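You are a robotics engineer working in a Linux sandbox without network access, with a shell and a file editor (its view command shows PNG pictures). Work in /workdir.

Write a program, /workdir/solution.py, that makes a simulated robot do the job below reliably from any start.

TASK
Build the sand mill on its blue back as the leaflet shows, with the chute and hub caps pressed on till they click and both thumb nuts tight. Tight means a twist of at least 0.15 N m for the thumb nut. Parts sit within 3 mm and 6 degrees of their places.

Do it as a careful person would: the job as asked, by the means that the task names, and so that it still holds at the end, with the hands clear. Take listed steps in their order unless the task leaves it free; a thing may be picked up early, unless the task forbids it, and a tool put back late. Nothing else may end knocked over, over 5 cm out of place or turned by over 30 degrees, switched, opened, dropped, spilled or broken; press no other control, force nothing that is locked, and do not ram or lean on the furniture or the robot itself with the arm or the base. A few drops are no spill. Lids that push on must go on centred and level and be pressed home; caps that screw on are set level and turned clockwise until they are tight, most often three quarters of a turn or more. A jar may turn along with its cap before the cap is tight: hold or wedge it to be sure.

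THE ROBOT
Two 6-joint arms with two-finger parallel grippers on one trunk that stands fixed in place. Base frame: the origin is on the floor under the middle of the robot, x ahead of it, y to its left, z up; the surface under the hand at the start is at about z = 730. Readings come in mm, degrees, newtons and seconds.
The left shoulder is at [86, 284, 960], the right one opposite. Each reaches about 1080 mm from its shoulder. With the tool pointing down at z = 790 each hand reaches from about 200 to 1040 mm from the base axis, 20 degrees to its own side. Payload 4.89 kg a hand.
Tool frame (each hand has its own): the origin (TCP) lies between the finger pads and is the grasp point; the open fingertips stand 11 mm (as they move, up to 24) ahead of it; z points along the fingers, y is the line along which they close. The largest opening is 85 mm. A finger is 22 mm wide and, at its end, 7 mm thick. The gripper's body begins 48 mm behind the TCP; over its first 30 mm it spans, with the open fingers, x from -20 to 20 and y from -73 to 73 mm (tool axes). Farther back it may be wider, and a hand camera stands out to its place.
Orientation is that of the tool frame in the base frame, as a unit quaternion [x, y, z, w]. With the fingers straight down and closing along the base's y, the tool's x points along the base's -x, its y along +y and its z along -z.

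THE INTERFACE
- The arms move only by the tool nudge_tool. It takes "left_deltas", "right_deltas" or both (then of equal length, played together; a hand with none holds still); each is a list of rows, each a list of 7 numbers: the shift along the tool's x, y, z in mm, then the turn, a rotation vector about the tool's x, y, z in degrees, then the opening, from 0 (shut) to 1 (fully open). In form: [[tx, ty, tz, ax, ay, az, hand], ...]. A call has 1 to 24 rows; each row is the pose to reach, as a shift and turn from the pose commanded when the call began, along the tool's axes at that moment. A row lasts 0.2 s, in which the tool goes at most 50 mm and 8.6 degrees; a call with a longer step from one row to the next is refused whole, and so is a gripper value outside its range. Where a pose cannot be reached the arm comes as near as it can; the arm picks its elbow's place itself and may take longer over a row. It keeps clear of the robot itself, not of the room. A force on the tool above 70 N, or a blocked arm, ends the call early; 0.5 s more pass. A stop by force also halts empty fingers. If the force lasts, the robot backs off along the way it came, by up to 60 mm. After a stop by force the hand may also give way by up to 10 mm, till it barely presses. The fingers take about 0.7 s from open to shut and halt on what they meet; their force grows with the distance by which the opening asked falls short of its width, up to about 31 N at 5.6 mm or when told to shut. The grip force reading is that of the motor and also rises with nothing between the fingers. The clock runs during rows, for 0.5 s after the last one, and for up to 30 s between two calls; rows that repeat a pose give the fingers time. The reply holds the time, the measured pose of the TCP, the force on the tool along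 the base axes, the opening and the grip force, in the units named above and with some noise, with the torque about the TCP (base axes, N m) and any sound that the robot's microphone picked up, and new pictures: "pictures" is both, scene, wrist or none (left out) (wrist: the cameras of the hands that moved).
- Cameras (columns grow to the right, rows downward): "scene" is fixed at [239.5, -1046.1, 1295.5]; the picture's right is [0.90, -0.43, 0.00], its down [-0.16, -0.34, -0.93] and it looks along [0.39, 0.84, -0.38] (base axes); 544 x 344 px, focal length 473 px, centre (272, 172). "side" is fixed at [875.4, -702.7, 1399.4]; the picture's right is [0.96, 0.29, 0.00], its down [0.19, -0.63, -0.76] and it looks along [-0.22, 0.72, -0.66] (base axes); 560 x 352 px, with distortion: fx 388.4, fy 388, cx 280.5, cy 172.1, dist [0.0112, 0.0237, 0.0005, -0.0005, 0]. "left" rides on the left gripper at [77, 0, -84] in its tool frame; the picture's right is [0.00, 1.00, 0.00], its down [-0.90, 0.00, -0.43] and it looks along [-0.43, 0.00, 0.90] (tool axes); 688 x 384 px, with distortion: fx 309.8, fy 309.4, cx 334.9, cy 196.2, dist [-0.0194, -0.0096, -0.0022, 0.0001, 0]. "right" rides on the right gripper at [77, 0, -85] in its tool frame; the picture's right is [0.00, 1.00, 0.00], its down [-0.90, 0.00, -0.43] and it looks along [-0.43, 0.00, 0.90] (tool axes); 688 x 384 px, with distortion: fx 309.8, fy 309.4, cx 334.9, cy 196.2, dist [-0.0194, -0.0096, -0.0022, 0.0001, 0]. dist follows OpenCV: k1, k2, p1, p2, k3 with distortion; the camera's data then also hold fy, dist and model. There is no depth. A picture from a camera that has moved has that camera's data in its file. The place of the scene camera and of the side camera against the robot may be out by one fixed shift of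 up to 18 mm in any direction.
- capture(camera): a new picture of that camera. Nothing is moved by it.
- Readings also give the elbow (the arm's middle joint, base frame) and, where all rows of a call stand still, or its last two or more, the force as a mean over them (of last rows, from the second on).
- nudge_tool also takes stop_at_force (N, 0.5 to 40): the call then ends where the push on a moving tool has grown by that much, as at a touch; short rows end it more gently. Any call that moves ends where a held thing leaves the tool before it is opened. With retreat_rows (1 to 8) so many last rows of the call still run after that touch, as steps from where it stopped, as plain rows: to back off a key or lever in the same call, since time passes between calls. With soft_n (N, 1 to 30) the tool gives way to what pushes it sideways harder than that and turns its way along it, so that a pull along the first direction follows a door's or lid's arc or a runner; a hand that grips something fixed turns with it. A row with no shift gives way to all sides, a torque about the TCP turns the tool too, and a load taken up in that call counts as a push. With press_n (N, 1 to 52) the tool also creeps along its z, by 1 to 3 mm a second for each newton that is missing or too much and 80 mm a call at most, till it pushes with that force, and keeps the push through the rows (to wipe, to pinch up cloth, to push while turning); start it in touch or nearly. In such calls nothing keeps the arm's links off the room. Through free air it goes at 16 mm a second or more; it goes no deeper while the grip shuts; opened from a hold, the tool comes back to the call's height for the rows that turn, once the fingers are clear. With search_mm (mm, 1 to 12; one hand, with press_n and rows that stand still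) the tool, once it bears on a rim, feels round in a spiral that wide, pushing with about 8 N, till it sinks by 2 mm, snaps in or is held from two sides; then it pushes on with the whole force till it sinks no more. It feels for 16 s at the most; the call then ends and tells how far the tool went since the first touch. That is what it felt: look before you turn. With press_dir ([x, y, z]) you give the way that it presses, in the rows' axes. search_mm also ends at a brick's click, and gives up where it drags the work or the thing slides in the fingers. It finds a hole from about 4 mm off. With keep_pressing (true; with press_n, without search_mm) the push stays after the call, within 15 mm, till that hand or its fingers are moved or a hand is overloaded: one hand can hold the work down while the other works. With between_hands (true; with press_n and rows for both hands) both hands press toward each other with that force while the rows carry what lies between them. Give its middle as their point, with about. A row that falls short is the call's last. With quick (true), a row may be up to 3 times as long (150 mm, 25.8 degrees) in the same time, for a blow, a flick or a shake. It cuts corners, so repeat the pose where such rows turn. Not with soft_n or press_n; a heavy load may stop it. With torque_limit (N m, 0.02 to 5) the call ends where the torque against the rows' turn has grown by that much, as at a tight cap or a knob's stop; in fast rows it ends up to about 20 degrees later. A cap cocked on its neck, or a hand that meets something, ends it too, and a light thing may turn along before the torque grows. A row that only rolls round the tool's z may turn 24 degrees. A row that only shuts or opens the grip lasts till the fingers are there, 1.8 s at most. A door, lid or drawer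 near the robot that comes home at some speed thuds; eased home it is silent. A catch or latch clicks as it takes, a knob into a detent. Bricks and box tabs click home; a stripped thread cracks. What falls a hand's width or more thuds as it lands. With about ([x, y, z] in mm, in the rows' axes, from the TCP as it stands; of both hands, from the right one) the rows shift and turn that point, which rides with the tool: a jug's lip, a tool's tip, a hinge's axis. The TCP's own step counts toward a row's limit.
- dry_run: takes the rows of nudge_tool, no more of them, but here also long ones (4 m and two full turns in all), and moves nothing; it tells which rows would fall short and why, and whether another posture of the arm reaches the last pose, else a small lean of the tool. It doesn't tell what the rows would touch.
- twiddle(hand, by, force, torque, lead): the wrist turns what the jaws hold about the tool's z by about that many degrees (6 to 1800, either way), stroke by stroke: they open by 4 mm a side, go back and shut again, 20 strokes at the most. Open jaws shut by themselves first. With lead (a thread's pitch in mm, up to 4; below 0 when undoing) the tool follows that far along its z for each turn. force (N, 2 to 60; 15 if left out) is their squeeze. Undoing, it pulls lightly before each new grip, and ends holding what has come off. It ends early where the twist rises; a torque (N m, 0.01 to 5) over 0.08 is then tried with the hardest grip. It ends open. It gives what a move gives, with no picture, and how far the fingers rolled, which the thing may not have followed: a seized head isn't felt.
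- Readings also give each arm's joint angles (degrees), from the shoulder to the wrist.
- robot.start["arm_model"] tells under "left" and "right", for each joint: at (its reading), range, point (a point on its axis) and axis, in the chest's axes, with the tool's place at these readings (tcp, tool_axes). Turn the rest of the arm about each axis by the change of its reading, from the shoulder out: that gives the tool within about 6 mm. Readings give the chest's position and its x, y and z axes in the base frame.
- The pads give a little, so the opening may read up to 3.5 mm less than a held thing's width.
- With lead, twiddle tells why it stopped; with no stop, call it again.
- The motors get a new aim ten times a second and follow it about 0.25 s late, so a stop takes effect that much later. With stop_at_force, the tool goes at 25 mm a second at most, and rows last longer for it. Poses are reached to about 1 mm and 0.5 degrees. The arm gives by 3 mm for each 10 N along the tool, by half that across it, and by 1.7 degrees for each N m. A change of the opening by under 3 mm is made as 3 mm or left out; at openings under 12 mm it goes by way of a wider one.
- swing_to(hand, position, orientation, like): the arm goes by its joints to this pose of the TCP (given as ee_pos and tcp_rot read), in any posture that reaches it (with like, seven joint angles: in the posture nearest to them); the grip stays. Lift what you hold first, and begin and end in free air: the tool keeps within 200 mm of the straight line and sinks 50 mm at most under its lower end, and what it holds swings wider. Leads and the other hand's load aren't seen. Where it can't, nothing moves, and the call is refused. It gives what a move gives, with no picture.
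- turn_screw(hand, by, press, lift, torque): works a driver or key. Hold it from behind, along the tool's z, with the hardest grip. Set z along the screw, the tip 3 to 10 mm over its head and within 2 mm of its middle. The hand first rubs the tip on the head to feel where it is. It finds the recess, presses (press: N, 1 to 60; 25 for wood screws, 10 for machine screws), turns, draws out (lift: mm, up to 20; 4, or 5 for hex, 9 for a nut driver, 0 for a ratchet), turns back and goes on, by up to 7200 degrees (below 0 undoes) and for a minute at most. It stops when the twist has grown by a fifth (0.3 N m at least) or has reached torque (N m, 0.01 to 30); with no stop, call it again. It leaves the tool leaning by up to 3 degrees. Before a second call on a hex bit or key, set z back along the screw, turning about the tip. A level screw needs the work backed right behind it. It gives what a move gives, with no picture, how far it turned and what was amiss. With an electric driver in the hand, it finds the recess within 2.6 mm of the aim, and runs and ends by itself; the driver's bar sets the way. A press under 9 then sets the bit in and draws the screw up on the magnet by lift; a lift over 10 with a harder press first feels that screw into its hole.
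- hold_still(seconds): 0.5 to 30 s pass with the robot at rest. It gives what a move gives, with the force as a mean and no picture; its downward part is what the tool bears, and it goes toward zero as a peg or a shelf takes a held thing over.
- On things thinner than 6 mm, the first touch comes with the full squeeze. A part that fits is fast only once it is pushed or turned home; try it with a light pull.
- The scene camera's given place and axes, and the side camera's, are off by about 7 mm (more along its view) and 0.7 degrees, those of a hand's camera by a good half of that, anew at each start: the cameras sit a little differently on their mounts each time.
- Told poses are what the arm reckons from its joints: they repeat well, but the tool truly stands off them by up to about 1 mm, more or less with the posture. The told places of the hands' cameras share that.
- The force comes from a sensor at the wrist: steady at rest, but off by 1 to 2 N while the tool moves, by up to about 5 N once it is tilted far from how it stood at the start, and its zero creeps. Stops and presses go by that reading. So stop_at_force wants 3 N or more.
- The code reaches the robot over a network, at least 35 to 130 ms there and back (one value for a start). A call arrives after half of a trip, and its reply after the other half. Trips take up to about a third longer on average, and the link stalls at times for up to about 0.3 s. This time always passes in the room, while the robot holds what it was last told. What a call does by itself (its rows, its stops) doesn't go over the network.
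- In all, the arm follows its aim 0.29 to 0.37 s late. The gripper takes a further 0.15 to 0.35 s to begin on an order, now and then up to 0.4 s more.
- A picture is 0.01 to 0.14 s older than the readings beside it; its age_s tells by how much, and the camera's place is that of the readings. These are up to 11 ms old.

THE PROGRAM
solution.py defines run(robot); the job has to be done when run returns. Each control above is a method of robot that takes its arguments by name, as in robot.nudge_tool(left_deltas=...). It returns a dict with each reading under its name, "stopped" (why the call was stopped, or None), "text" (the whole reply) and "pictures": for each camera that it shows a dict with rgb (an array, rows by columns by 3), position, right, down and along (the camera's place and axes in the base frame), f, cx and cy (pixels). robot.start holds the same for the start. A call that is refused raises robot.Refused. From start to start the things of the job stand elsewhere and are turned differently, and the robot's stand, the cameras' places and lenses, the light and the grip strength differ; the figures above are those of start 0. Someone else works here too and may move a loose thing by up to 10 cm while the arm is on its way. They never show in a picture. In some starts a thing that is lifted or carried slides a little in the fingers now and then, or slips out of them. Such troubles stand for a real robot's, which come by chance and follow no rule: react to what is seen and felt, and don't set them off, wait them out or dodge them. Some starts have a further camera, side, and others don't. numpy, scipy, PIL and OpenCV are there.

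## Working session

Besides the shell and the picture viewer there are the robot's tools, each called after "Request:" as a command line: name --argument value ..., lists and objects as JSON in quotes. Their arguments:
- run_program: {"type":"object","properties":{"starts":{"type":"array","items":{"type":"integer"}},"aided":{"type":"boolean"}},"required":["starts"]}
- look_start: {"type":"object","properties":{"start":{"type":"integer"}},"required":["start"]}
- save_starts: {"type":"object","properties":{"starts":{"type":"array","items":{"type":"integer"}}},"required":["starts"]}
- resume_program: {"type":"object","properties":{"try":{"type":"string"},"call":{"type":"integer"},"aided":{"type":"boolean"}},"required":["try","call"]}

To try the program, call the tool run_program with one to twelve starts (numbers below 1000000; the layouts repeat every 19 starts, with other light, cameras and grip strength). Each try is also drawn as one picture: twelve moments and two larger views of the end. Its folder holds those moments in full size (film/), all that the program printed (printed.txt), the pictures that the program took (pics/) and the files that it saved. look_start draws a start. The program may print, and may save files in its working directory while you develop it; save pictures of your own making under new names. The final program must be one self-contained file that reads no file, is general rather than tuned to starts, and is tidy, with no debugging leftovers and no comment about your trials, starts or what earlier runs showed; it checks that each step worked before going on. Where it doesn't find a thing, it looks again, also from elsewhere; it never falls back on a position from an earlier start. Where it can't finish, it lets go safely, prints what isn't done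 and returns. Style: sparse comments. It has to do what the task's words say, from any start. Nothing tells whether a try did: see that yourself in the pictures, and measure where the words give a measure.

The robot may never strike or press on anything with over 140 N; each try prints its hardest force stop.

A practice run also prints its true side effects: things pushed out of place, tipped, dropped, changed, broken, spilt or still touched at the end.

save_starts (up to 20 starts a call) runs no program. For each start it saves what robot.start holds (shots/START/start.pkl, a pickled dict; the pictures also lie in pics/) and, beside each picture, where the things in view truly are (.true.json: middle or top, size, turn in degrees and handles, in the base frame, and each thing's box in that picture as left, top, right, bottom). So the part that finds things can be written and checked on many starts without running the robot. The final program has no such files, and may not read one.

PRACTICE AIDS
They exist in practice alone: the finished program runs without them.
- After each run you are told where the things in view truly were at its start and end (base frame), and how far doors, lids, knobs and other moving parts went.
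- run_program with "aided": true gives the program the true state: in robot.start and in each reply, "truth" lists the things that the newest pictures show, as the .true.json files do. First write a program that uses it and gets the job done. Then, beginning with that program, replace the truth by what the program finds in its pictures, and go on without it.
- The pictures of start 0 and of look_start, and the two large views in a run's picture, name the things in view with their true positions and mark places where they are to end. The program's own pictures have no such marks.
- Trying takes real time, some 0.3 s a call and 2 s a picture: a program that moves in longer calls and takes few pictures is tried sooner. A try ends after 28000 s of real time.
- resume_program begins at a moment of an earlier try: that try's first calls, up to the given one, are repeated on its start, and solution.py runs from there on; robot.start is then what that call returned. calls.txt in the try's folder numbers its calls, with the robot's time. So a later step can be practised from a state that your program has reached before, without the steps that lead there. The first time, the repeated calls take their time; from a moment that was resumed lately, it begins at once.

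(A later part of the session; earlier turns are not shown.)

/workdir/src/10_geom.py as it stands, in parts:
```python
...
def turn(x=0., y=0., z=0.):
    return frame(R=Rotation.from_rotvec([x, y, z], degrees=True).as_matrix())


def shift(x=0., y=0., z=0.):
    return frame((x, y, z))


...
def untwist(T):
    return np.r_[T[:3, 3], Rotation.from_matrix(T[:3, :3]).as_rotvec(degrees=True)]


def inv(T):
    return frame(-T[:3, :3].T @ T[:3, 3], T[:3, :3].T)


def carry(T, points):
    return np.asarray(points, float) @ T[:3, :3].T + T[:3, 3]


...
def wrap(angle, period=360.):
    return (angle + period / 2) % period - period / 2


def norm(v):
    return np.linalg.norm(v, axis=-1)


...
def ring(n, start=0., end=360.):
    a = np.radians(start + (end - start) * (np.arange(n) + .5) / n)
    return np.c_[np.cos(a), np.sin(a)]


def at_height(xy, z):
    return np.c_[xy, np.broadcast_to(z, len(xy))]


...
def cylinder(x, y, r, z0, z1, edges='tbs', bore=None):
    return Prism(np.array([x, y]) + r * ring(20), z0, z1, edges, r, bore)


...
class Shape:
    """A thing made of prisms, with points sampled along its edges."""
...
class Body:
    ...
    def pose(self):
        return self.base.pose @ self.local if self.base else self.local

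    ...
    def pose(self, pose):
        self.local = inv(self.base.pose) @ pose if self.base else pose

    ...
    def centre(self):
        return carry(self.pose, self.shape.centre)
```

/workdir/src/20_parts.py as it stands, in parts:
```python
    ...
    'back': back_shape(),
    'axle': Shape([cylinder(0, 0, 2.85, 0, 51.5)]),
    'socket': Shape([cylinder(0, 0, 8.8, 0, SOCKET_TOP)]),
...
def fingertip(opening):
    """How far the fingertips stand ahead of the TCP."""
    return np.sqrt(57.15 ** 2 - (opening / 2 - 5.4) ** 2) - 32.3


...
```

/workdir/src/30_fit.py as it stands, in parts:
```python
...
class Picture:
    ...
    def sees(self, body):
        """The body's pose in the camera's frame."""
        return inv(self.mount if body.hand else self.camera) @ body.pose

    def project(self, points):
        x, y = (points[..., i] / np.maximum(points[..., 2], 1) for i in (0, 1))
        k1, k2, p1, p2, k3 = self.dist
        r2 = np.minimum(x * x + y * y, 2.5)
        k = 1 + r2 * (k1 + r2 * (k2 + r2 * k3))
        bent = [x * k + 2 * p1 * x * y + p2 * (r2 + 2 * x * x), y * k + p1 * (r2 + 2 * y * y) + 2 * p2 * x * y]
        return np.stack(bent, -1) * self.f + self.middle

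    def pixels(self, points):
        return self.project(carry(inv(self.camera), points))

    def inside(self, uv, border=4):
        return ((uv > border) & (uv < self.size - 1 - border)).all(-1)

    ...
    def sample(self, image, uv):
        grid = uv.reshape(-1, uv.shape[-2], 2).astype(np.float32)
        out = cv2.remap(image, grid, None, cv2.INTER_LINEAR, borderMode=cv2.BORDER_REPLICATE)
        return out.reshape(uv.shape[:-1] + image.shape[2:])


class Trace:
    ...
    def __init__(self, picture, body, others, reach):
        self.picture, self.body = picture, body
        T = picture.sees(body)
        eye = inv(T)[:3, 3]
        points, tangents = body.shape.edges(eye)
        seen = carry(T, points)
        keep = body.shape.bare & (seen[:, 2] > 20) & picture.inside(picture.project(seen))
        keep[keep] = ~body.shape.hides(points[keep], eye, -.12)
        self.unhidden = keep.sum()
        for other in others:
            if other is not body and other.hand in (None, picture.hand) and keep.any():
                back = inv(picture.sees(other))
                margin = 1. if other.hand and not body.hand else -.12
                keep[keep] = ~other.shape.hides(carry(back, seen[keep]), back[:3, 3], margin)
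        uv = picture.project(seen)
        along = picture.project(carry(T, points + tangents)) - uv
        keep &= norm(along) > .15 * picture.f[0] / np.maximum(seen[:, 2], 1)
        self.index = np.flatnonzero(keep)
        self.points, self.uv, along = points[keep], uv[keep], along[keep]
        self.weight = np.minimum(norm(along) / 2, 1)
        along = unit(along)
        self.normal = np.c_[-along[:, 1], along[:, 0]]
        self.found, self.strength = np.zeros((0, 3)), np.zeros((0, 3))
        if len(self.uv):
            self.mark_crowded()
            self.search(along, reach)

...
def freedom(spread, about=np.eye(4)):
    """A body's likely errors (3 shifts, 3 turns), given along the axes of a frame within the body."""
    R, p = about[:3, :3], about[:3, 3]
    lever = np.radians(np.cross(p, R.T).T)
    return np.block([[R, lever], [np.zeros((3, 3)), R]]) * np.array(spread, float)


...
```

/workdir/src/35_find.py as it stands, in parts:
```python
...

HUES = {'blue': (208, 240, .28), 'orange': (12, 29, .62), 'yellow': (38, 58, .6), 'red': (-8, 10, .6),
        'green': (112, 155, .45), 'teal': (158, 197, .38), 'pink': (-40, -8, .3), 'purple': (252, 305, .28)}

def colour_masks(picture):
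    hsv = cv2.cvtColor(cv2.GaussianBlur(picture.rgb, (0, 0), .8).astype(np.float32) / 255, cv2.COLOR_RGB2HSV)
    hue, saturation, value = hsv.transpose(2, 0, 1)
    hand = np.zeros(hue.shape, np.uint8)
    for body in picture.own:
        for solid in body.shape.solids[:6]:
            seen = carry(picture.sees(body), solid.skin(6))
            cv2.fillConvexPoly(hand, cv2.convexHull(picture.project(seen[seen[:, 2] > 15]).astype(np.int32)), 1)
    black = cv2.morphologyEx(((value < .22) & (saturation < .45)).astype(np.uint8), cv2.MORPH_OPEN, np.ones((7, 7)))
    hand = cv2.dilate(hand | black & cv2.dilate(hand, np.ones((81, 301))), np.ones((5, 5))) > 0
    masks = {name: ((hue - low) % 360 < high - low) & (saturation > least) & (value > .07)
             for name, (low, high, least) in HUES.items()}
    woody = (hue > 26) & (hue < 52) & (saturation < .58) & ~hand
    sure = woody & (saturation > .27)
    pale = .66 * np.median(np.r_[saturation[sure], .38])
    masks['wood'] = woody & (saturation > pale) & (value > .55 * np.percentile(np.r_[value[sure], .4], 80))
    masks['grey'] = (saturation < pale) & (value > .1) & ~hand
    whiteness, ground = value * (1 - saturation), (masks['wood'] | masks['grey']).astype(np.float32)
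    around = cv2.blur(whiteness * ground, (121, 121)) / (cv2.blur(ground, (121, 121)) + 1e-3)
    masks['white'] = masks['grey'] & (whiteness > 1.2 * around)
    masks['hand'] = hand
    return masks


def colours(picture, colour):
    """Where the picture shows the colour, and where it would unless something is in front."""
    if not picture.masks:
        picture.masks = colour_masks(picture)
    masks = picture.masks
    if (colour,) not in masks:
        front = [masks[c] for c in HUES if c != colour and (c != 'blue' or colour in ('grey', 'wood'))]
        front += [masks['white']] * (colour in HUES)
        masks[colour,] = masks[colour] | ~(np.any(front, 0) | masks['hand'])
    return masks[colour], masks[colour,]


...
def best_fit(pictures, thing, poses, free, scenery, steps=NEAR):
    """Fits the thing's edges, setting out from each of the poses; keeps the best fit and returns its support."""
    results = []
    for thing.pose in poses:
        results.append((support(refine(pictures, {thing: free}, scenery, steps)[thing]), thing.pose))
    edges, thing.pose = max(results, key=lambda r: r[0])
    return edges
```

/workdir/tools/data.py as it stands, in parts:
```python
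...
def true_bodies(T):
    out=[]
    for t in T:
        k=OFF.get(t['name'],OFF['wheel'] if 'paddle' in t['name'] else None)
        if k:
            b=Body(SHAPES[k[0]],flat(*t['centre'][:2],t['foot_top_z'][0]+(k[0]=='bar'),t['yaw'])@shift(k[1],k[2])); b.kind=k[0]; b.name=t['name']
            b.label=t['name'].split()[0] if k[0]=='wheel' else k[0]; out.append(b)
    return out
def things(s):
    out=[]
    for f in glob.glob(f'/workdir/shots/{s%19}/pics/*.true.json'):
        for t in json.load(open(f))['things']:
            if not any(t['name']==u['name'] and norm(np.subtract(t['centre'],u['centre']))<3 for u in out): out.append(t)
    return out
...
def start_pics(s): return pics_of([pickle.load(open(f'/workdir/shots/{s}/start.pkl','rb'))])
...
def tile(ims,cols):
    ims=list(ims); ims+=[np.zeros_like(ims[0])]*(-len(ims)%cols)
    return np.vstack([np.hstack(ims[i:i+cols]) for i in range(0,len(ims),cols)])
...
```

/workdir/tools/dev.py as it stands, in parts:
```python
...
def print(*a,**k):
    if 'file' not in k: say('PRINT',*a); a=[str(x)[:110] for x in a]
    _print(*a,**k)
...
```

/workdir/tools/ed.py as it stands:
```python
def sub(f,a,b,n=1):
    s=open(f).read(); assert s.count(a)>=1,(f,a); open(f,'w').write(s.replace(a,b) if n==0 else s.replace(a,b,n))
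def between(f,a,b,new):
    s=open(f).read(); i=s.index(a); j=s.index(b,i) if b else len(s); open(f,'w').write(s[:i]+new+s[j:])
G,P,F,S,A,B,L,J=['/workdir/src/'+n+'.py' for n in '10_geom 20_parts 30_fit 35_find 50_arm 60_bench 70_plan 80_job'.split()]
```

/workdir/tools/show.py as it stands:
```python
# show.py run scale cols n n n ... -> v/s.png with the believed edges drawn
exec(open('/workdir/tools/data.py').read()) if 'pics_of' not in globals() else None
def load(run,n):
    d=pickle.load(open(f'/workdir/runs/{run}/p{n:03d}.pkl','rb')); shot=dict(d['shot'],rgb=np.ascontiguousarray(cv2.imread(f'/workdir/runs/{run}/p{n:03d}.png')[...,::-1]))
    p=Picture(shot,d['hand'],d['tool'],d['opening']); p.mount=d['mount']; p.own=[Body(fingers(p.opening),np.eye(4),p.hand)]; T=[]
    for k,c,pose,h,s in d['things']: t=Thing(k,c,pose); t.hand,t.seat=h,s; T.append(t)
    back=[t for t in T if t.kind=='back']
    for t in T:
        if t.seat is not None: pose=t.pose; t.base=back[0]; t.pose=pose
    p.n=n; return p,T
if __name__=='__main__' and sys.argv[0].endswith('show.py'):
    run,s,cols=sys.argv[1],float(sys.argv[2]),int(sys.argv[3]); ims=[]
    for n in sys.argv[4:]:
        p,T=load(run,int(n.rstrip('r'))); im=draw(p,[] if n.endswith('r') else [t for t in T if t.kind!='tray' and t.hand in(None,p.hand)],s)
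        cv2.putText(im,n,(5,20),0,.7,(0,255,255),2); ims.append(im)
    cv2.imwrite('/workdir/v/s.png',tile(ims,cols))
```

View /workdir/v/s.png

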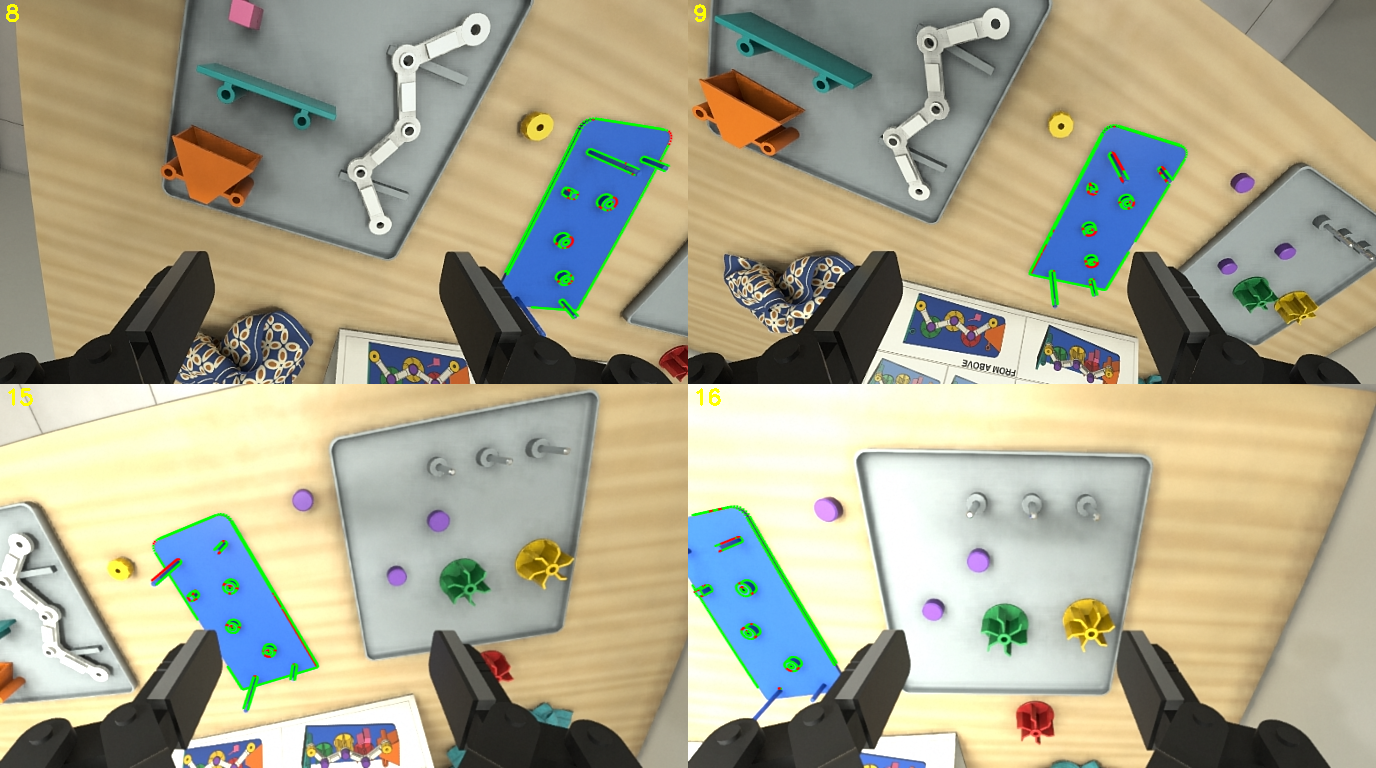

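```bash
cd /workdir && sed -n 31,60p runs/016_start64/dev.txt | grep -v "= True\|plan \|missing" | cut -c1-170; awk '$1>=70 && $1<=78' runs/016_start64/calls_dev.txt | cut -c1-330; cat > /tmp/y.py <<'E'
exec(open('/workdir/tools/data.py').read()); exec(open('/workdir/tools/show.py').read())
for run,ns in (('016_start64',(8,9,15,16)),('016_start57',(8,9,15,16)),('016_start59',(8,9,15,16)),('016_start61',(8,9,15,16)),('015_start45',(8,9,15))):
  s=int(run.split('start')[1]); Bs=true_bodies(things(s))
  for n in ns:
    p,T=load(run,n); hsv=cv2.cvtColor(cv2.GaussianBlur(p.rgb,(0,0),.8).astype(np.float32)/255,cv2.COLOR_RGB2HSV); m=colour_masks(p); out=[]
    for b in Bs:
        if b.label in('nut',):
            uv=p.pixels(carry(b.pose,at_height(8*ring(8),14.9)))
            if p.inside(uv).all(): out.append(np.median(p.sample(hsv,uv),0).round(2))
    if out: print(run,n,'wood',np.median(hsv[m['wood']],0).round(2),np.percentile(hsv[m['wood']],98,axis=0).round(2),'nut',*out)
E
python3 /tmp/y.py
```

```text
[66 t111 r128]  reach_for l back[906.5 135.4 729.2 101. ] [ 919.1  125.6  760.5 -166. ] 32
[69 t115 r132]    fit shows p32 back [ 0.2 -0.2  0.   0.   0.   0.1] s0.95 l0.90 
[77 t132 r151]   fit fit_back p33 back [ 0.1 -0.4  0.   0.   0.  -1.3] s0.97/1022
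[77 t132 r151] STEP 0 axle None
[77 t132 r151] inspect l stand[773.3 439.8 734.   91. ] [773.3 439.8 788.8 158.7]
[79 t136 r155]   fit shows p34 stand [0.3 0.3 0.  0.  0.  0. ] s0.81  
[79 t136 r155] reach_for l stand[772.9 440.1 734.   91. ] [772.9 440.1 788.8 157.9] 22
[82 t140 r159]   fit shows p35 stand [0.2 0.  0.  0.  0.  0. ] s0.76  
[88 t151 r171]   ~inhand p36 steel axle [-0.5 -0.4 29.4] tilt 0 believed [ 0.  0. 29.] 0
[88 t151 r171]  held p36 [-0.2  0.2  0.2  0.5 -1.6 -0. ] s0.54/80  w6.1
[88 t151 r171]  fit fit_back p36 back [ 0.3  0.   0.   0.   0.  -0. ] s0.97/849
[91 t156 r178]   ~inhand p37 steel axle [-0.8  0.  28.8] tilt 1 believed [-0.2  0.2 29.3] 0
[91 t156 r178]  fit line_up p37 back [-0.1  0.   0.   0.   0.  -0.1] s0.90/722 axle [ 0.  -0.2 -0.1 -0.4  0.1 -0. ] s0.69/74
[94 t160 r183]   ~inhand p38 steel axle [-0.8  0.2 29.1] tilt 2 believed [-0.2  0.2 29.3] 0
[94 t160 r183]  fit line_up p38 back [ 0.2  0.3  0.   0.   0.  -0. ] s0.93/687 axle [ 0.2  0.  -0.  -0.  -0.2  0. ] s0.59/51
[94 t160 r183]  let_go at [ 11.5  37.4   5.   -0.2  -0.4 -44.8]
[96 t164 r186] confirm l axle[866.8 134.8 735.   64.6]
[99 t166 r190]    ~true p39 steel axle [867.0, 135.0, 761.0] yaw -116.0 tilt 0 [735.0, 787.0]
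[99 t166 r190]   fit fit_back p39 back [-0.3  0.2  0.   0.   0.   0.1] s0.94/974 axle s0.71/68
[99 t166 r190]   fit confirm p39 axle [ 0.3  0.  -0.  -0.1 -0.2 -0. ] s0.88  seat error [ 0.3  0.1 -0.1 -0.3 -0.3  0. ]
[99 t166 r190] STEP 1 axle None
70 t119.4 l 16r [ 0.1  0.2 66.7  0.   0.1  0.1  0.4] {'stop_at_force': 5} -> [919.0, 125.9, 760.9] F[-0.3, 0.2, -0.1] T[-0.02, -0.02, 0.02] w31.9 j6 -8.9 
71 t121.3 l 3r [0. 0. 0. 0. 0. 0. 0.]  -> [919.0, 125.9, 761.0] F[-0.3, 0.2, 0.1] T[0.0, -0.08, 0.02] w15.2 j6 -8.9 
72 t125.6 l 18r [-0.7  2.1 -0.7  0.   0.1 -7.6  0. ] {'stop_at_force': 12} -> [920.8, 127.0, 761.0] F[0.3, -0.4, -0.4] T[0.06, 0.06, 0.02] w15.2 j6 -1.4 
73 t127.8 l 7r [-0.1  0.8 -0.1 -0.1 -0.  -2.5  0. ] {'stop_at_force': 12} -> [920.9, 128.2, 760.9] F[-0.2, -0.2, -0.2] T[0.11, -0.03, 0.05] w15.2 j6 1.1 
74 t129.4 l 3r [0.  0.  0.  0.  0.  0.  0.4]  -> [920.9, 128.0, 762.2] F[0.1, -0.1, -0.5] T[0.0, 0.03, 0.02] w32.3 j6 1.1 
75 t131.2 l 5r [  0.   -0.1 -77.8  -0.    0.   -0.    1. ]  -> [920.6, 128.3, 839.5] F[-0.4, -0.2, 0.0] T[0.01, -0.07, 0.02] w84.7 j6 1.1 
76 t132.5 l 3r [ 50.    6.1 -35.4  -0.1   0.    9.5   1. ]  -> [872.5, 142.1, 875.3] F[0.4, -0.2, -0.3] T[0.05, 0.06, 0.01] w84.7 j6 -9.0 
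78 t135.7 l 10r [189.1 250.4  25.6  -0.1   0.  -19.6   1. ]  -> [773.2, 439.1, 849.9] F[-0.3, -0.1, 0.2] T[0.02, -0.05, 0.03] w84.7 j6 -11.5 
016_start64 8 wood [40.    0.36  0.74] [41.69  0.4   0.84] nut [52.37  0.69  0.94]
016_start64 9 wood [39.73  0.35  0.79] [41.69  0.39  0.86] nut [50.9   0.69  0.95]
016_start64 15 wood [40.25  0.36  0.83] [51.11  0.4   1.  ] nut [60.    0.71  1.  ]
016_start57 8 wood [34.62  0.45  0.63] [36.    0.49  0.72] nut [44.24  0.8   0.75]
016_start57 9 wood [34.55  0.45  0.57] [36.    0.49  0.64] nut [45.04  0.87  0.7 ]
016_start59 8 wood [35.2   0.42  0.73] [36.67  0.46  0.82] nut [45.42  0.83  0.85] [45.27  0.84  0.75]
016_start59 9 wood [35.29  0.42  0.73] [36.62  0.46  0.8 ] nut [45.7   0.85  0.87] [45.59  0.85  0.84]
016_start59 15 wood [36.56  0.38  0.68] [38.77  0.42  0.76] nut [47.3   0.82  0.79] [46.94  0.81  0.73]
016_start61 8 wood [38.28  0.32  0.71] [40.    0.36  0.8 ] nut [41.29  0.11  0.11]
016_start61 9 wood [38.33  0.33  0.67] [40.38  0.38  0.79] nut [49.26  0.71  0.88] [48.72  0.68  0.86]
016_start61 16 wood [35.62  0.35  0.76] [37.61  0.4   0.85] nut [48.11  0.81  0.96]
015_start45 8 wood [35.38  0.44  0.67] [36.99  0.47  0.79] nut [46.23  0.82  0.93]
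015_start45 9 wood [35.71  0.43  0.76] [37.04  0.46  0.84] nut [45.07  0.76  0.94]
015_start45 15 wood [35.34  0.44  0.66] [36.86  0.48  0.74] nut [46.01  0.87  0.88]
```

Request:
save_starts --starts '[100,101,102,103,104,105,106,107,108,109,110,111,112,113,114,115,116,117,118,119]'

```text
shots/100: start.pkl, pics/000_scene.true.json, pics/000_right.true.json, pics/000_left.true.json, pics/000_side.true.json
shots/101: start.pkl, pics/000_scene.true.json, pics/000_right.true.json, pics/000_left.true.json, pics/000_side.true.json
shots/102: start.pkl, pics/000_scene.true.json, pics/000_right.true.json, pics/000_left.true.json, pics/000_side.true.json
shots/103: start.pkl, pics/000_scene.true.json, pics/000_right.true.json, pics/000_left.true.json, pics/000_side.true.json
shots/104: start.pkl, pics/000_scene.true.json, pics/000_right.true.json, pics/000_left.true.json, pics/000_side.true.json
shots/105: start.pkl, pics/000_scene.true.json, pics/000_right.true.json, pics/000_left.true.json, pics/000_side.true.json
shots/106: start.pkl, pics/000_scene.true.json, pics/000_right.true.json, pics/000_left.true.json, pics/000_side.true.json
shots/107: start.pkl, pics/000_scene.true.json, pics/000_right.true.json, pics/000_left.true.json, pics/000_side.true.json
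shots/108: start.pkl, pics/000_scene.true.json, pics/000_right.true.json, pics/000_left.true.json, pics/000_side.true.json
shots/109: start.pkl, pics/000_scene.true.json, pics/000_right.true.json, pics/000_left.true.json, pics/000_side.true.json
shots/110: start.pkl, pics/000_scene.true.json, pics/000_right.true.json, pics/000_left.true.json, pics/000_side.true.json
shots/111: start.pkl, pics/000_scene.true.json, pics/000_right.true.json, pics/000_left.true.json, pics/000_side.true.json
shots/112: start.pkl, pics/000_scene.true.json, pics/000_right.true.json, pics/000_left.true.json, pics/000_side.true.json
shots/113: start.pkl, pics/000_scene.true.json, pics/000_right.true.json, pics/000_left.true.json, pics/000_side.true.json
shots/114: start.pkl, pics/000_scene.true.json, pics/000_right.true.json, pics/000_left.true.json, pics/000_side.true.json
shots/115: start.pkl, pics/000_scene.true.json, pics/000_right.true.json, pics/000_left.true.json, pics/000_side.true.json
shots/116: start.pkl, pics/000_scene.true.json, pics/000_right.true.json, pics/000_left.true.json, pics/000_side.true.json
shots/117: start.pkl, pics/000_scene.true.json, pics/000_right.true.json, pics/000_left.true.json, pics/000_side.true.json
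shots/118: start.pkl, pics/000_scene.true.json, pics/000_right.true.json, pics/000_left.true.json, pics/000_side.true.json
shots/119: start.pkl, pics/000_scene.true.json, pics/000_right.true.json, pics/000_left.true.json, pics/000_side.true.json
```

Request:
save_starts --starts '[120,121,122,123,124,125,126,127,128,129,130,131,132,133,134,135,136,137,138,139]'

```text
shots/120: start.pkl, pics/000_scene.true.json, pics/000_right.true.json, pics/000_left.true.json, pics/000_side.true.json
shots/121: start.pkl, pics/000_scene.true.json, pics/000_right.true.json, pics/000_left.true.json, pics/000_side.true.json
shots/122: start.pkl, pics/000_scene.true.json, pics/000_right.true.json, pics/000_left.true.json, pics/000_side.true.json
shots/123: start.pkl, pics/000_scene.true.json, pics/000_right.true.json, pics/000_left.true.json, pics/000_side.true.json
shots/124: start.pkl, pics/000_scene.true.json, pics/000_right.true.json, pics/000_left.true.json, pics/000_side.true.json
shots/125: start.pkl, pics/000_scene.true.json, pics/000_right.true.json, pics/000_left.true.json, pics/000_side.true.json
shots/126: start.pkl, pics/000_scene.true.json, pics/000_right.true.json, pics/000_left.true.json, pics/000_side.true.json
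shots/127: start.pkl, pics/000_scene.true.json, pics/000_right.true.json, pics/000_left.true.json, pics/000_side.true.json
shots/128: start.pkl, pics/000_scene.true.json, pics/000_right.true.json, pics/000_left.true.json, pics/000_side.true.json
shots/129: start.pkl, pics/000_scene.true.json, pics/000_right.true.json, pics/000_left.true.json, pics/000_side.true.json
shots/130: start.pkl, pics/000_scene.true.json, pics/000_right.true.json, pics/000_left.true.json, pics/000_side.true.json
shots/131: start.pkl, pics/000_scene.true.json, pics/000_right.true.json, pics/000_left.true.json, pics/000_side.true.json
shots/132: start.pkl, pics/000_scene.true.json, pics/000_right.true.json, pics/000_left.true.json, pics/000_side.true.json
shots/133: start.pkl, pics/000_scene.true.json, pics/000_right.true.json, pics/000_left.true.json, pics/000_side.true.json
shots/134: start.pkl, pics/000_scene.true.json, pics/000_right.true.json, pics/000_left.true.json, pics/000_side.true.json
shots/135: start.pkl, pics/000_scene.true.json, pics/000_right.true.json, pics/000_left.true.json, pics/000_side.true.json
shots/136: start.pkl, pics/000_scene.true.json, pics/000_right.true.json, pics/000_left.true.json, pics/000_side.true.json
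shots/137: start.pkl, pics/000_scene.true.json, pics/000_right.true.json, pics/000_left.true.json, pics/000_side.true.json
shots/138: start.pkl, pics/000_scene.true.json, pics/000_right.true.json, pics/000_left.true.json, pics/000_side.true.json
shots/139: start.pkl, pics/000_scene.true.json, pics/000_right.true.json, pics/000_left.true.json, pics/000_side.true.json
```

```bash
cd /workdir && cat > /tmp/c.py <<'E'
exec(open('/workdir/tools/data.py').read())
from collections import defaultdict
COL={'back':'blue','hopper':'orange','yellow':'yellow','nut':'yellow','red':'red','green':'green','foot':'teal','chute':'pink','cap':'purple'}
R=defaultdict(list); W=[]
for s in list(range(19))+list(range(100,140)):
    Bs=true_bodies(things(s))
    for p in start_pics(s):
        if not p.hand: continue
        hsv=cv2.cvtColor(cv2.GaussianBlur(p.rgb,(0,0),.8).astype(np.float32)/255,cv2.COLOR_RGB2HSV); m=colour_masks(p)
        w=hsv[m['wood']]; ws=np.median(w[:,1]); W.append([*np.median(w,0),(w[:,2]>.98).mean(),m['wood'].mean(),s])
        for b in Bs:
            if b.label not in COL: continue
            seen=carry(p.sees(b),b.shape.corners)
            if seen[:,2].min()<20: continue
            uv=p.project(seen)
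            if not p.inside(uv).all(): continue
            o=np.zeros(m['hand'].shape,np.uint8)
            for c in np.split(np.round(uv).astype(np.int32),b.shape.splits): cv2.fillConvexPoly(o,cv2.convexHull(c),1)
            if (m['hand']&(o>0)).any(): continue
            lo,hi,least=HUES[COL[b.label]]; mid=(lo+hi)/2
            o=cv2.dilate(o,np.ones((7,7)))>0; x=hsv[o]; x[:,0]=wrap(x[:,0]-mid)+mid
            k=(abs(x[:,0]-mid)<(hi-lo)/2+12)&(x[:,1]>(ws+.15 if COL[b.label] in('yellow','orange','red') else .2))
            if k.sum()<40: continue
            x=x[k]; R[b.label].append([*np.percentile(x[:,0],[15,85]),np.percentile(x[:,1],25),np.percentile(x[:,1],25)-ws,(m[COL[b.label]][o][k]).mean()])
for k,v in R.items():
    v=np.array(v); print(k,HUES[COL[k]],len(v),'hue lo',np.percentile(v[:,0],[0,5]),'hi',np.percentile(v[:,1],[95,100]),'sat',np.percentile(v[:,2],[0,5,50]),'-wood',np.percentile(v[:,3],[0,5]),'in',np.percentile(v[:,4],[0,5,50]))
W=np.array(W); print(np.percentile(W[:,:5],[0,5,50,95,100],axis=0)); print(W[np.argsort(-W[:,3])[:6]])
E
python3 /tmp/c.py
```

```text
hopper (12, 29, 0.62) 47 hue lo [19.41 19.61] hi [27.2  30.75] sat [0.74 0.74 0.78] -wood [0.34 0.34] in [0.61 0.91 0.96]
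foot (158, 197, 0.38) 38 hue lo [164.35 166.2 ] hi [181.99 187.06] sat [0.44 0.45 0.54] -wood [0.02 0.03] in [0.83 0.84 0.88]
chute (-40, -8, 0.3) 47 hue lo [-38.22 -25.43] hi [-5.66 -4.51] sat [0.34 0.35 0.39] -wood [-0.08 -0.06] in [0.71 0.76 0.87]
nut (38, 58, 0.6) 121 hue lo [40.56 41.73] hi [50.4  58.87] sat [0.59 0.66 0.72] -wood [0.21 0.27] in [0.52 0.85 0.93]
back (208, 240, 0.28) 14 hue lo [219.65 219.67] hi [223.02 223.33] sat [0.65 0.65 0.67] -wood [0.21 0.22] in [0.99 0.99 0.99]
yellow (38, 58, 0.6) 46 hue lo [40.   41.22] hi [51.95 53.51] sat [0.74 0.75 0.79] -wood [0.37 0.37] in [0.88 0.9  0.96]
green (112, 155, 0.45) 61 hue lo [115.91 120.  ] hi [145.71 151.88] sat [0.42 0.46 0.52] -wood [-0.01  0.03] in [0.63 0.76 0.8 ]
cap (252, 305, 0.28) 229 hue lo [246.24 257.86] hi [300.   306.86] sat [0.31 0.35 0.39] -wood [-0.12 -0.08] in [0.77 0.82 0.9 ]
red (-8, 10, 0.6) 63 hue lo [-2.11 -0.88] hi [11.36 12.32] sat [0.64 0.68 0.73] -wood [0.28 0.3 ] in [0.8  0.81 0.94]
[[31.95  0.24  0.55  0.    0.04]
 [32.88  0.31  0.59  0.    0.15]
 [36.18  0.4   0.69  0.    0.29]
 [39.38  0.45  0.85  0.    0.41]
 [48.    0.48  0.93  0.37  0.51]]
[[ 36.     0.42   0.93   0.37   0.27 118.  ]
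 [ 31.95   0.31   0.92   0.27   0.17  12.  ]
 [ 34.2    0.41   0.93   0.22   0.29  13.  ]
 [ 36.     0.33   0.91   0.18   0.06 108.  ]
 [ 36.62   0.32   0.88   0.12   0.24 126.  ]
 [ 34.     0.43   0.85   0.01   0.07   5.  ]]
```

```bash
cd /workdir && python3 - <<'E'
exec(open('/workdir/tools/ed.py').read())
sub(S,"'yellow': (38, 58, .6)","'yellow': (38, 68, .58)")
sub(S,"'orange': (12, 29, .62)","'orange': (12, 33, .64)")
sub(S,"'green': (112, 155, .45), 'teal': (158, 197, .38), 'pink': (-40, -8, .3), 'purple': (252, 305, .28)","'green': (112, 155, .4), 'teal': (158, 197, .36), 'pink': (-44, -8, .26), 'purple': (250, 308, .26)")
between(S,"    woody = (hue > 26)","    whiteness, ground","""    woody, glare = (hue > 26) & (hue < 64) & (saturation < .58) & ~hand, value > .98
    sure = woody & (saturation > .23) & (hue < 46) & ~glare
    pale = .66 * np.median(np.r_[saturation[sure], .38])
    masks['wood'] = woody & (saturation > np.where(glare, pale / 3, pale))
    masks['wood'] &= value > .55 * np.percentile(np.r_[value[sure], .4], 80)
    masks['grey'] = (saturation < pale) & (value > .1) & ~hand & ~masks['wood']
""")
E
cat > /tmp/m.py <<'E'
exec(open('/workdir/tools/data.py').read()); exec(open('/workdir/tools/show.py').read())
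ps=[]
for s in (118,12,108,126):
    q=[p for p in start_pics(s) if p.hand]; ps.append(max(q,key=lambda p:p.rgb.mean()))
ps+=[load('016_start64',16)[0],load('016_start64',15)[0]]
ims=[]
for p in ps:
    m=colour_masks(p); im=np.zeros_like(p.rgb)
    for k,c in dict(wood=(60,110,150),grey=(110,110,110),white=(255,255,255),blue=(255,0,0),yellow=(0,255,255),orange=(0,128,255),red=(0,0,255),green=(0,255,0),teal=(200,200,0),pink=(200,150,255),purple=(255,0,160),hand=(40,0,40)).items(): im[m[k]]=c
    ims+=[cv2.resize(x,None,fx=.62,fy=.62,interpolation=cv2.INTER_AREA) for x in(p.rgb[...,::-1],im)]
cv2.imwrite('/workdir/v/s.png',tile(ims,4))
E
python3 /tmp/m.py
```

```text
(no output)
```

View /workdir/v/s.png

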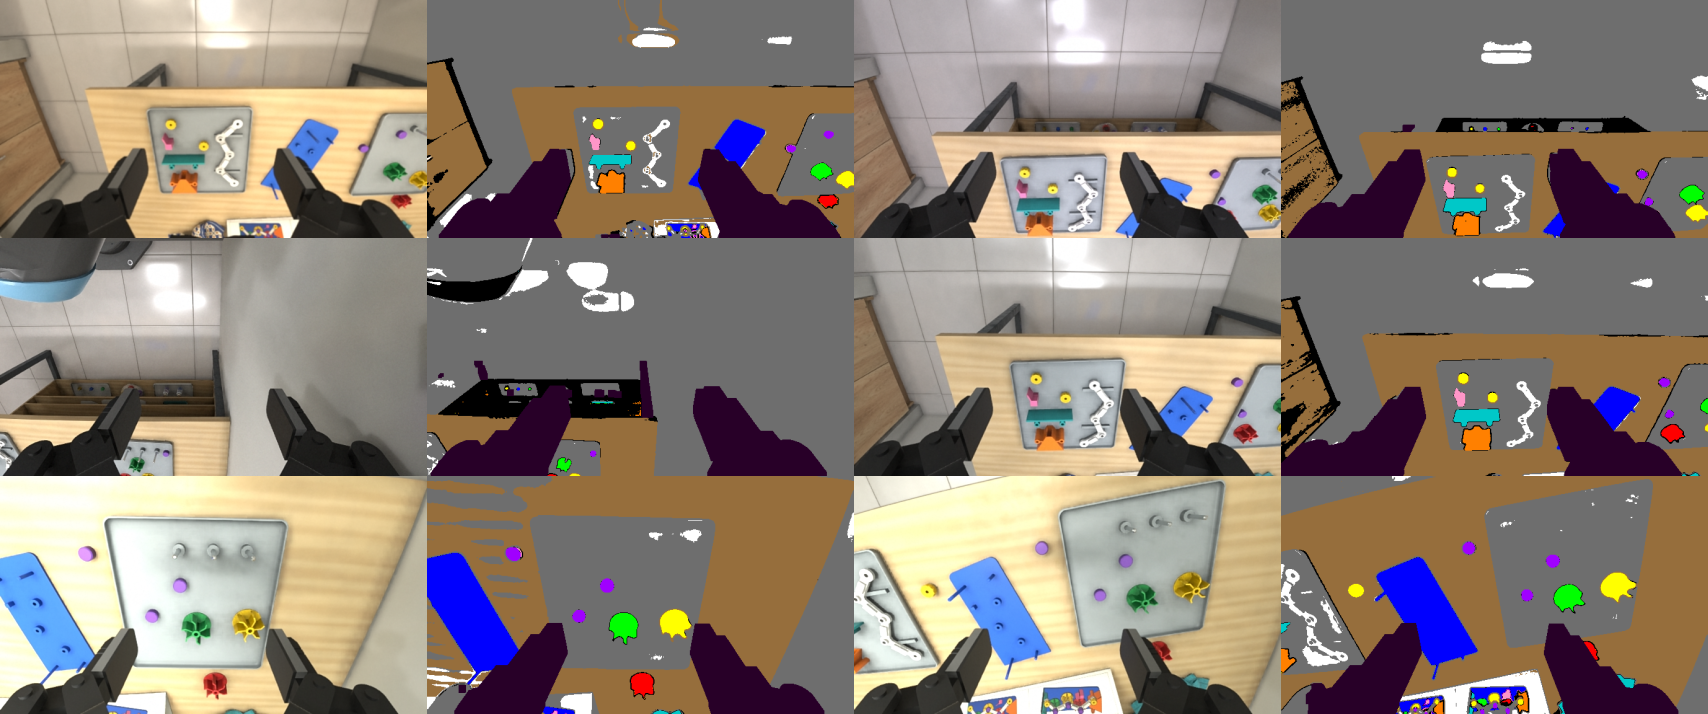

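```bash
cd /workdir && python3 - <<'E'
exec(open('/workdir/tools/ed.py').read())
sub(P,"    'axle': Shape([cylinder(0, 0, 2.85, 0, 51.5)]),","    'axle': Shape([cylinder(0, 0, 2.85, 1.1, 50.4, 'bs'), cylinder(0, 0, 1.75, 0, 51.5, 't')], 1),")
sub(F,"margin = 1. if other.hand and not body.hand else -.12","margin = (.5 if body.hand else 1.) if other.hand else -.12")
sub(S,"""    masks['white'] = masks['grey'] & (whiteness > 1.2 * around)
    masks['hand'] = hand
""","""    masks['white'] = masks['grey'] & (whiteness > 1.2 * around)
    masks['hand'], masks['glare'] = hand, whiteness > .95
    masks['grey'] &= ~masks['glare']
""")
sub(S,"        front += [masks['white']] * (colour in HUES)\n","        front += [masks['white' if colour in HUES else 'glare']]\n")
E
cat > /tmp/h.py <<'E'
exec(open('/workdir/tools/data.py').read()); exec(open('/workdir/tools/show.py').read())
import os
for run in ['015_start38','015_start40','015_start45','016_start57','016_start59','016_start61','016_start64']:
    first=True; out=[]; st=[]
    for n in range(15,52):
        if not os.path.exists(f'runs/{run}/p{n:03d}.png'): continue
        p,T=load(run,n); h=[t for t in T if t.hand and t.kind=='axle']
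        if not h:
            first=True
            for a in [t for t in T if t.kind=='axle' and t.base and norm(t.centre[:2]-p.tool[:2,3])<8]:
                st.append(f"{best_fit([p],a,[a.pose],freedom([1,1,1,1,1,2]),T):.2f}")
            continue
        a=h[0]
        if first: start=a.pose; first=False; k=0; out.append('\n  ')
        k+=1
        if k>3: continue
        pads=shift(z=fingertip(6)-8)
        e=best_fit([p],a,[start],freedom([1,.5,.7,.7,1.5,1.5],inv(start)@pads),T); d=(a.pose[:3,3]-start[:3,3]).round(1); tl=untwist(a.pose@inv(start))[4]
        slid=[shift(x,0,z)@pads@turn(y=an)@inv(pads)@start for x,z,an in itertools.product((0,-4,4),(4,-4,8),(0,-10,10))]
        e2=best_fit([p],a,slid,freedom([2,.5,2,.7,5,2],inv(start)@pads),T)
        out.append(f'p{n} {e:.2f} {d} t{tl:.1f} alt {e2:.2f} {norm(a.pose[:3,3]-start[:3,3]):.0f} |')
    print(run,'standing',*st,*out)
E
python3 /tmp/h.py
```

```text
015_start38 standing 0.85 0.90 0.95 0.77 0.00 0.94 0.93 0.00 0.81 1.00 0.00 0.67 
   p20 0.74 [-0.1  0.3 -0.1] t0.2 alt 0.71 4 | p21 0.98 [ 0.   0.4 -0.1] t0.4 alt 0.97 5 | 
   p24 0.96 [ 0.3  0.3 -0.1] t0.7 alt 0.97 4 | p25 1.00 [ 0.3  0.3 -0.1] t0.8 alt 0.93 4 | 
   p33 0.96 [-0.3  0.2 -0.3] t0.3 alt 0.96 5 | p34 0.98 [-0.3  0.3 -0.2] t0.4 alt 1.00 5 |
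015_start40 standing 0.95 0.62 1.00 0.00 0.86 0.37 0.00 0.33 0.42 0.33 
   p26 0.83 [-0.5  0.5 -0.2] t0.0 alt 0.87 5 | p27 0.79 [-0.6  0.2 -0.2] t0.1 alt 0.96 7 | 
   p30 0.98 [-0.2  0.2 -0.2] t0.4 alt 0.95 5 | p31 0.72 [-0.1  0.7 -0.1] t0.5 alt 0.82 6 | 
   p34 0.98 [ 0.   0.4 -0.2] t0.6 alt 1.00 5 | p35 0.90 [-0.1  0.3 -0.1] t0.4 alt 0.93 7 |
015_start45 standing 0.94 0.90 0.85 0.83 0.60 
   p29 1.00 [ 1.  -0.3  0.1] t0.9 alt 1.00 4 | p30 0.98 [ 1.1 -0.1  0.1] t1.0 alt 0.98 5 | 
   p33 1.00 [ 0.3 -0.2 -0.1] t0.6 alt 0.98 4 | p34 0.81 [ 0.3 -0.2 -0.1] t0.7 alt 0.87 5 | 
   p37 0.95 [-0.2 -0.6 -0.2] t0.5 alt 0.98 5 | p38 0.93 [-0.1 -0.3 -0.2] t0.6 alt 0.96 8 | p39 0.87 [-0.  -0.2 -0.2] t0.7 alt 0.96 9 |
016_start57 standing 0.90 0.85 
   p22 0.77 [-0.   0.3 -0.1] t0.4 alt 0.78 5 | p23 0.92 [ 0.1  0.1 -0.1] t0.5 alt 0.98 5 | p24 0.88 [-0.1  0.2 -0.1] t0.3 alt 0.95 5 | 
   p28 0.98 [ 0.1  0.2 -0.1] t0.4 alt 0.94 5 | p29 0.98 [ 0.2  0.1 -0.1] t0.6 alt 0.98 5 | p30 0.96 [-0.1  0.2 -0.1] t0.3 alt 1.00 5 |
016_start59 standing 0.84 
   p19 0.77 [0.4 0.4 0. ] t0.3 alt 0.95 5 | p20 0.83 [ 0.3 -0.1  0.1] t0.2 alt 0.94 5 | p21 0.90 [ 0.1 -0.   0.1] t-0.0 alt 1.00 6 | 
   p25 0.80 [-0.5  0.1 -0.2] t-0.0 alt 0.81 5 | p26 0.93 [-0.4  0.2 -0.2] t0.2 alt 0.84 6 | p27 0.85 [-0.2  0.2 -0.2] t0.3 alt 0.90 4 |
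016_start61 standing 0.69 0.81 0.85 0.52 0.33 0.72 
   p25 0.97 [-0.   0.1 -0.1] t0.3 alt 0.94 5 | p26 0.98 [-0.1 -0.1 -0.1] t0.2 alt 0.98 5 | p27 1.00 [-0.2 -0.  -0.1] t0.1 alt 0.94 6 | 
   p31 0.97 [-0.2  0.  -0.1] t0.4 alt 0.98 5 | p32 0.81 [-0.2 -0.1 -0.1] t0.3 alt 0.91 7 | p33 1.00 [-0.2 -0.1 -0.1] t0.3 alt 1.00 5 | 
   p37 0.86 [ 0.4  0.1 -0.1] t0.6 alt 0.90 5 | p38 0.88 [ 0.2 -0.  -0. ] t0.4 alt 0.92 5 | p39 0.88 [-0.2  0.2 -0.1] t0.1 alt 1.00 6 |
016_start64 standing 0.69 0.86 
   p36 0.75 [-0.3 -0.1 -0. ] t-0.0 alt 0.90 9 | p37 0.89 [-0.3 -0.3 -0. ] t-0.0 alt 0.88 6 | p38 0.71 [-0.  -0.5 -0. ] t0.2 alt 0.73 6 | 
   p42 0.95 [-0.   0.1  0.1] t0.0 alt 0.97 4 | p43 0.86 [0.2 0.3 0. ] t0.3 alt 0.89 4 | p44 0.78 [0.  0.2 0. ] t0.1 alt 0.92 5 | 
   p48 0.84 [-0.2 -0.  -0. ] t0.1 alt 0.95 8 | p49 0.75 [ 0.   0.1 -0.1] t0.3 alt 0.89 13 | p50 0.71 [-0.  -0.1 -0.1] t0.3 alt 0.93 13 |
```

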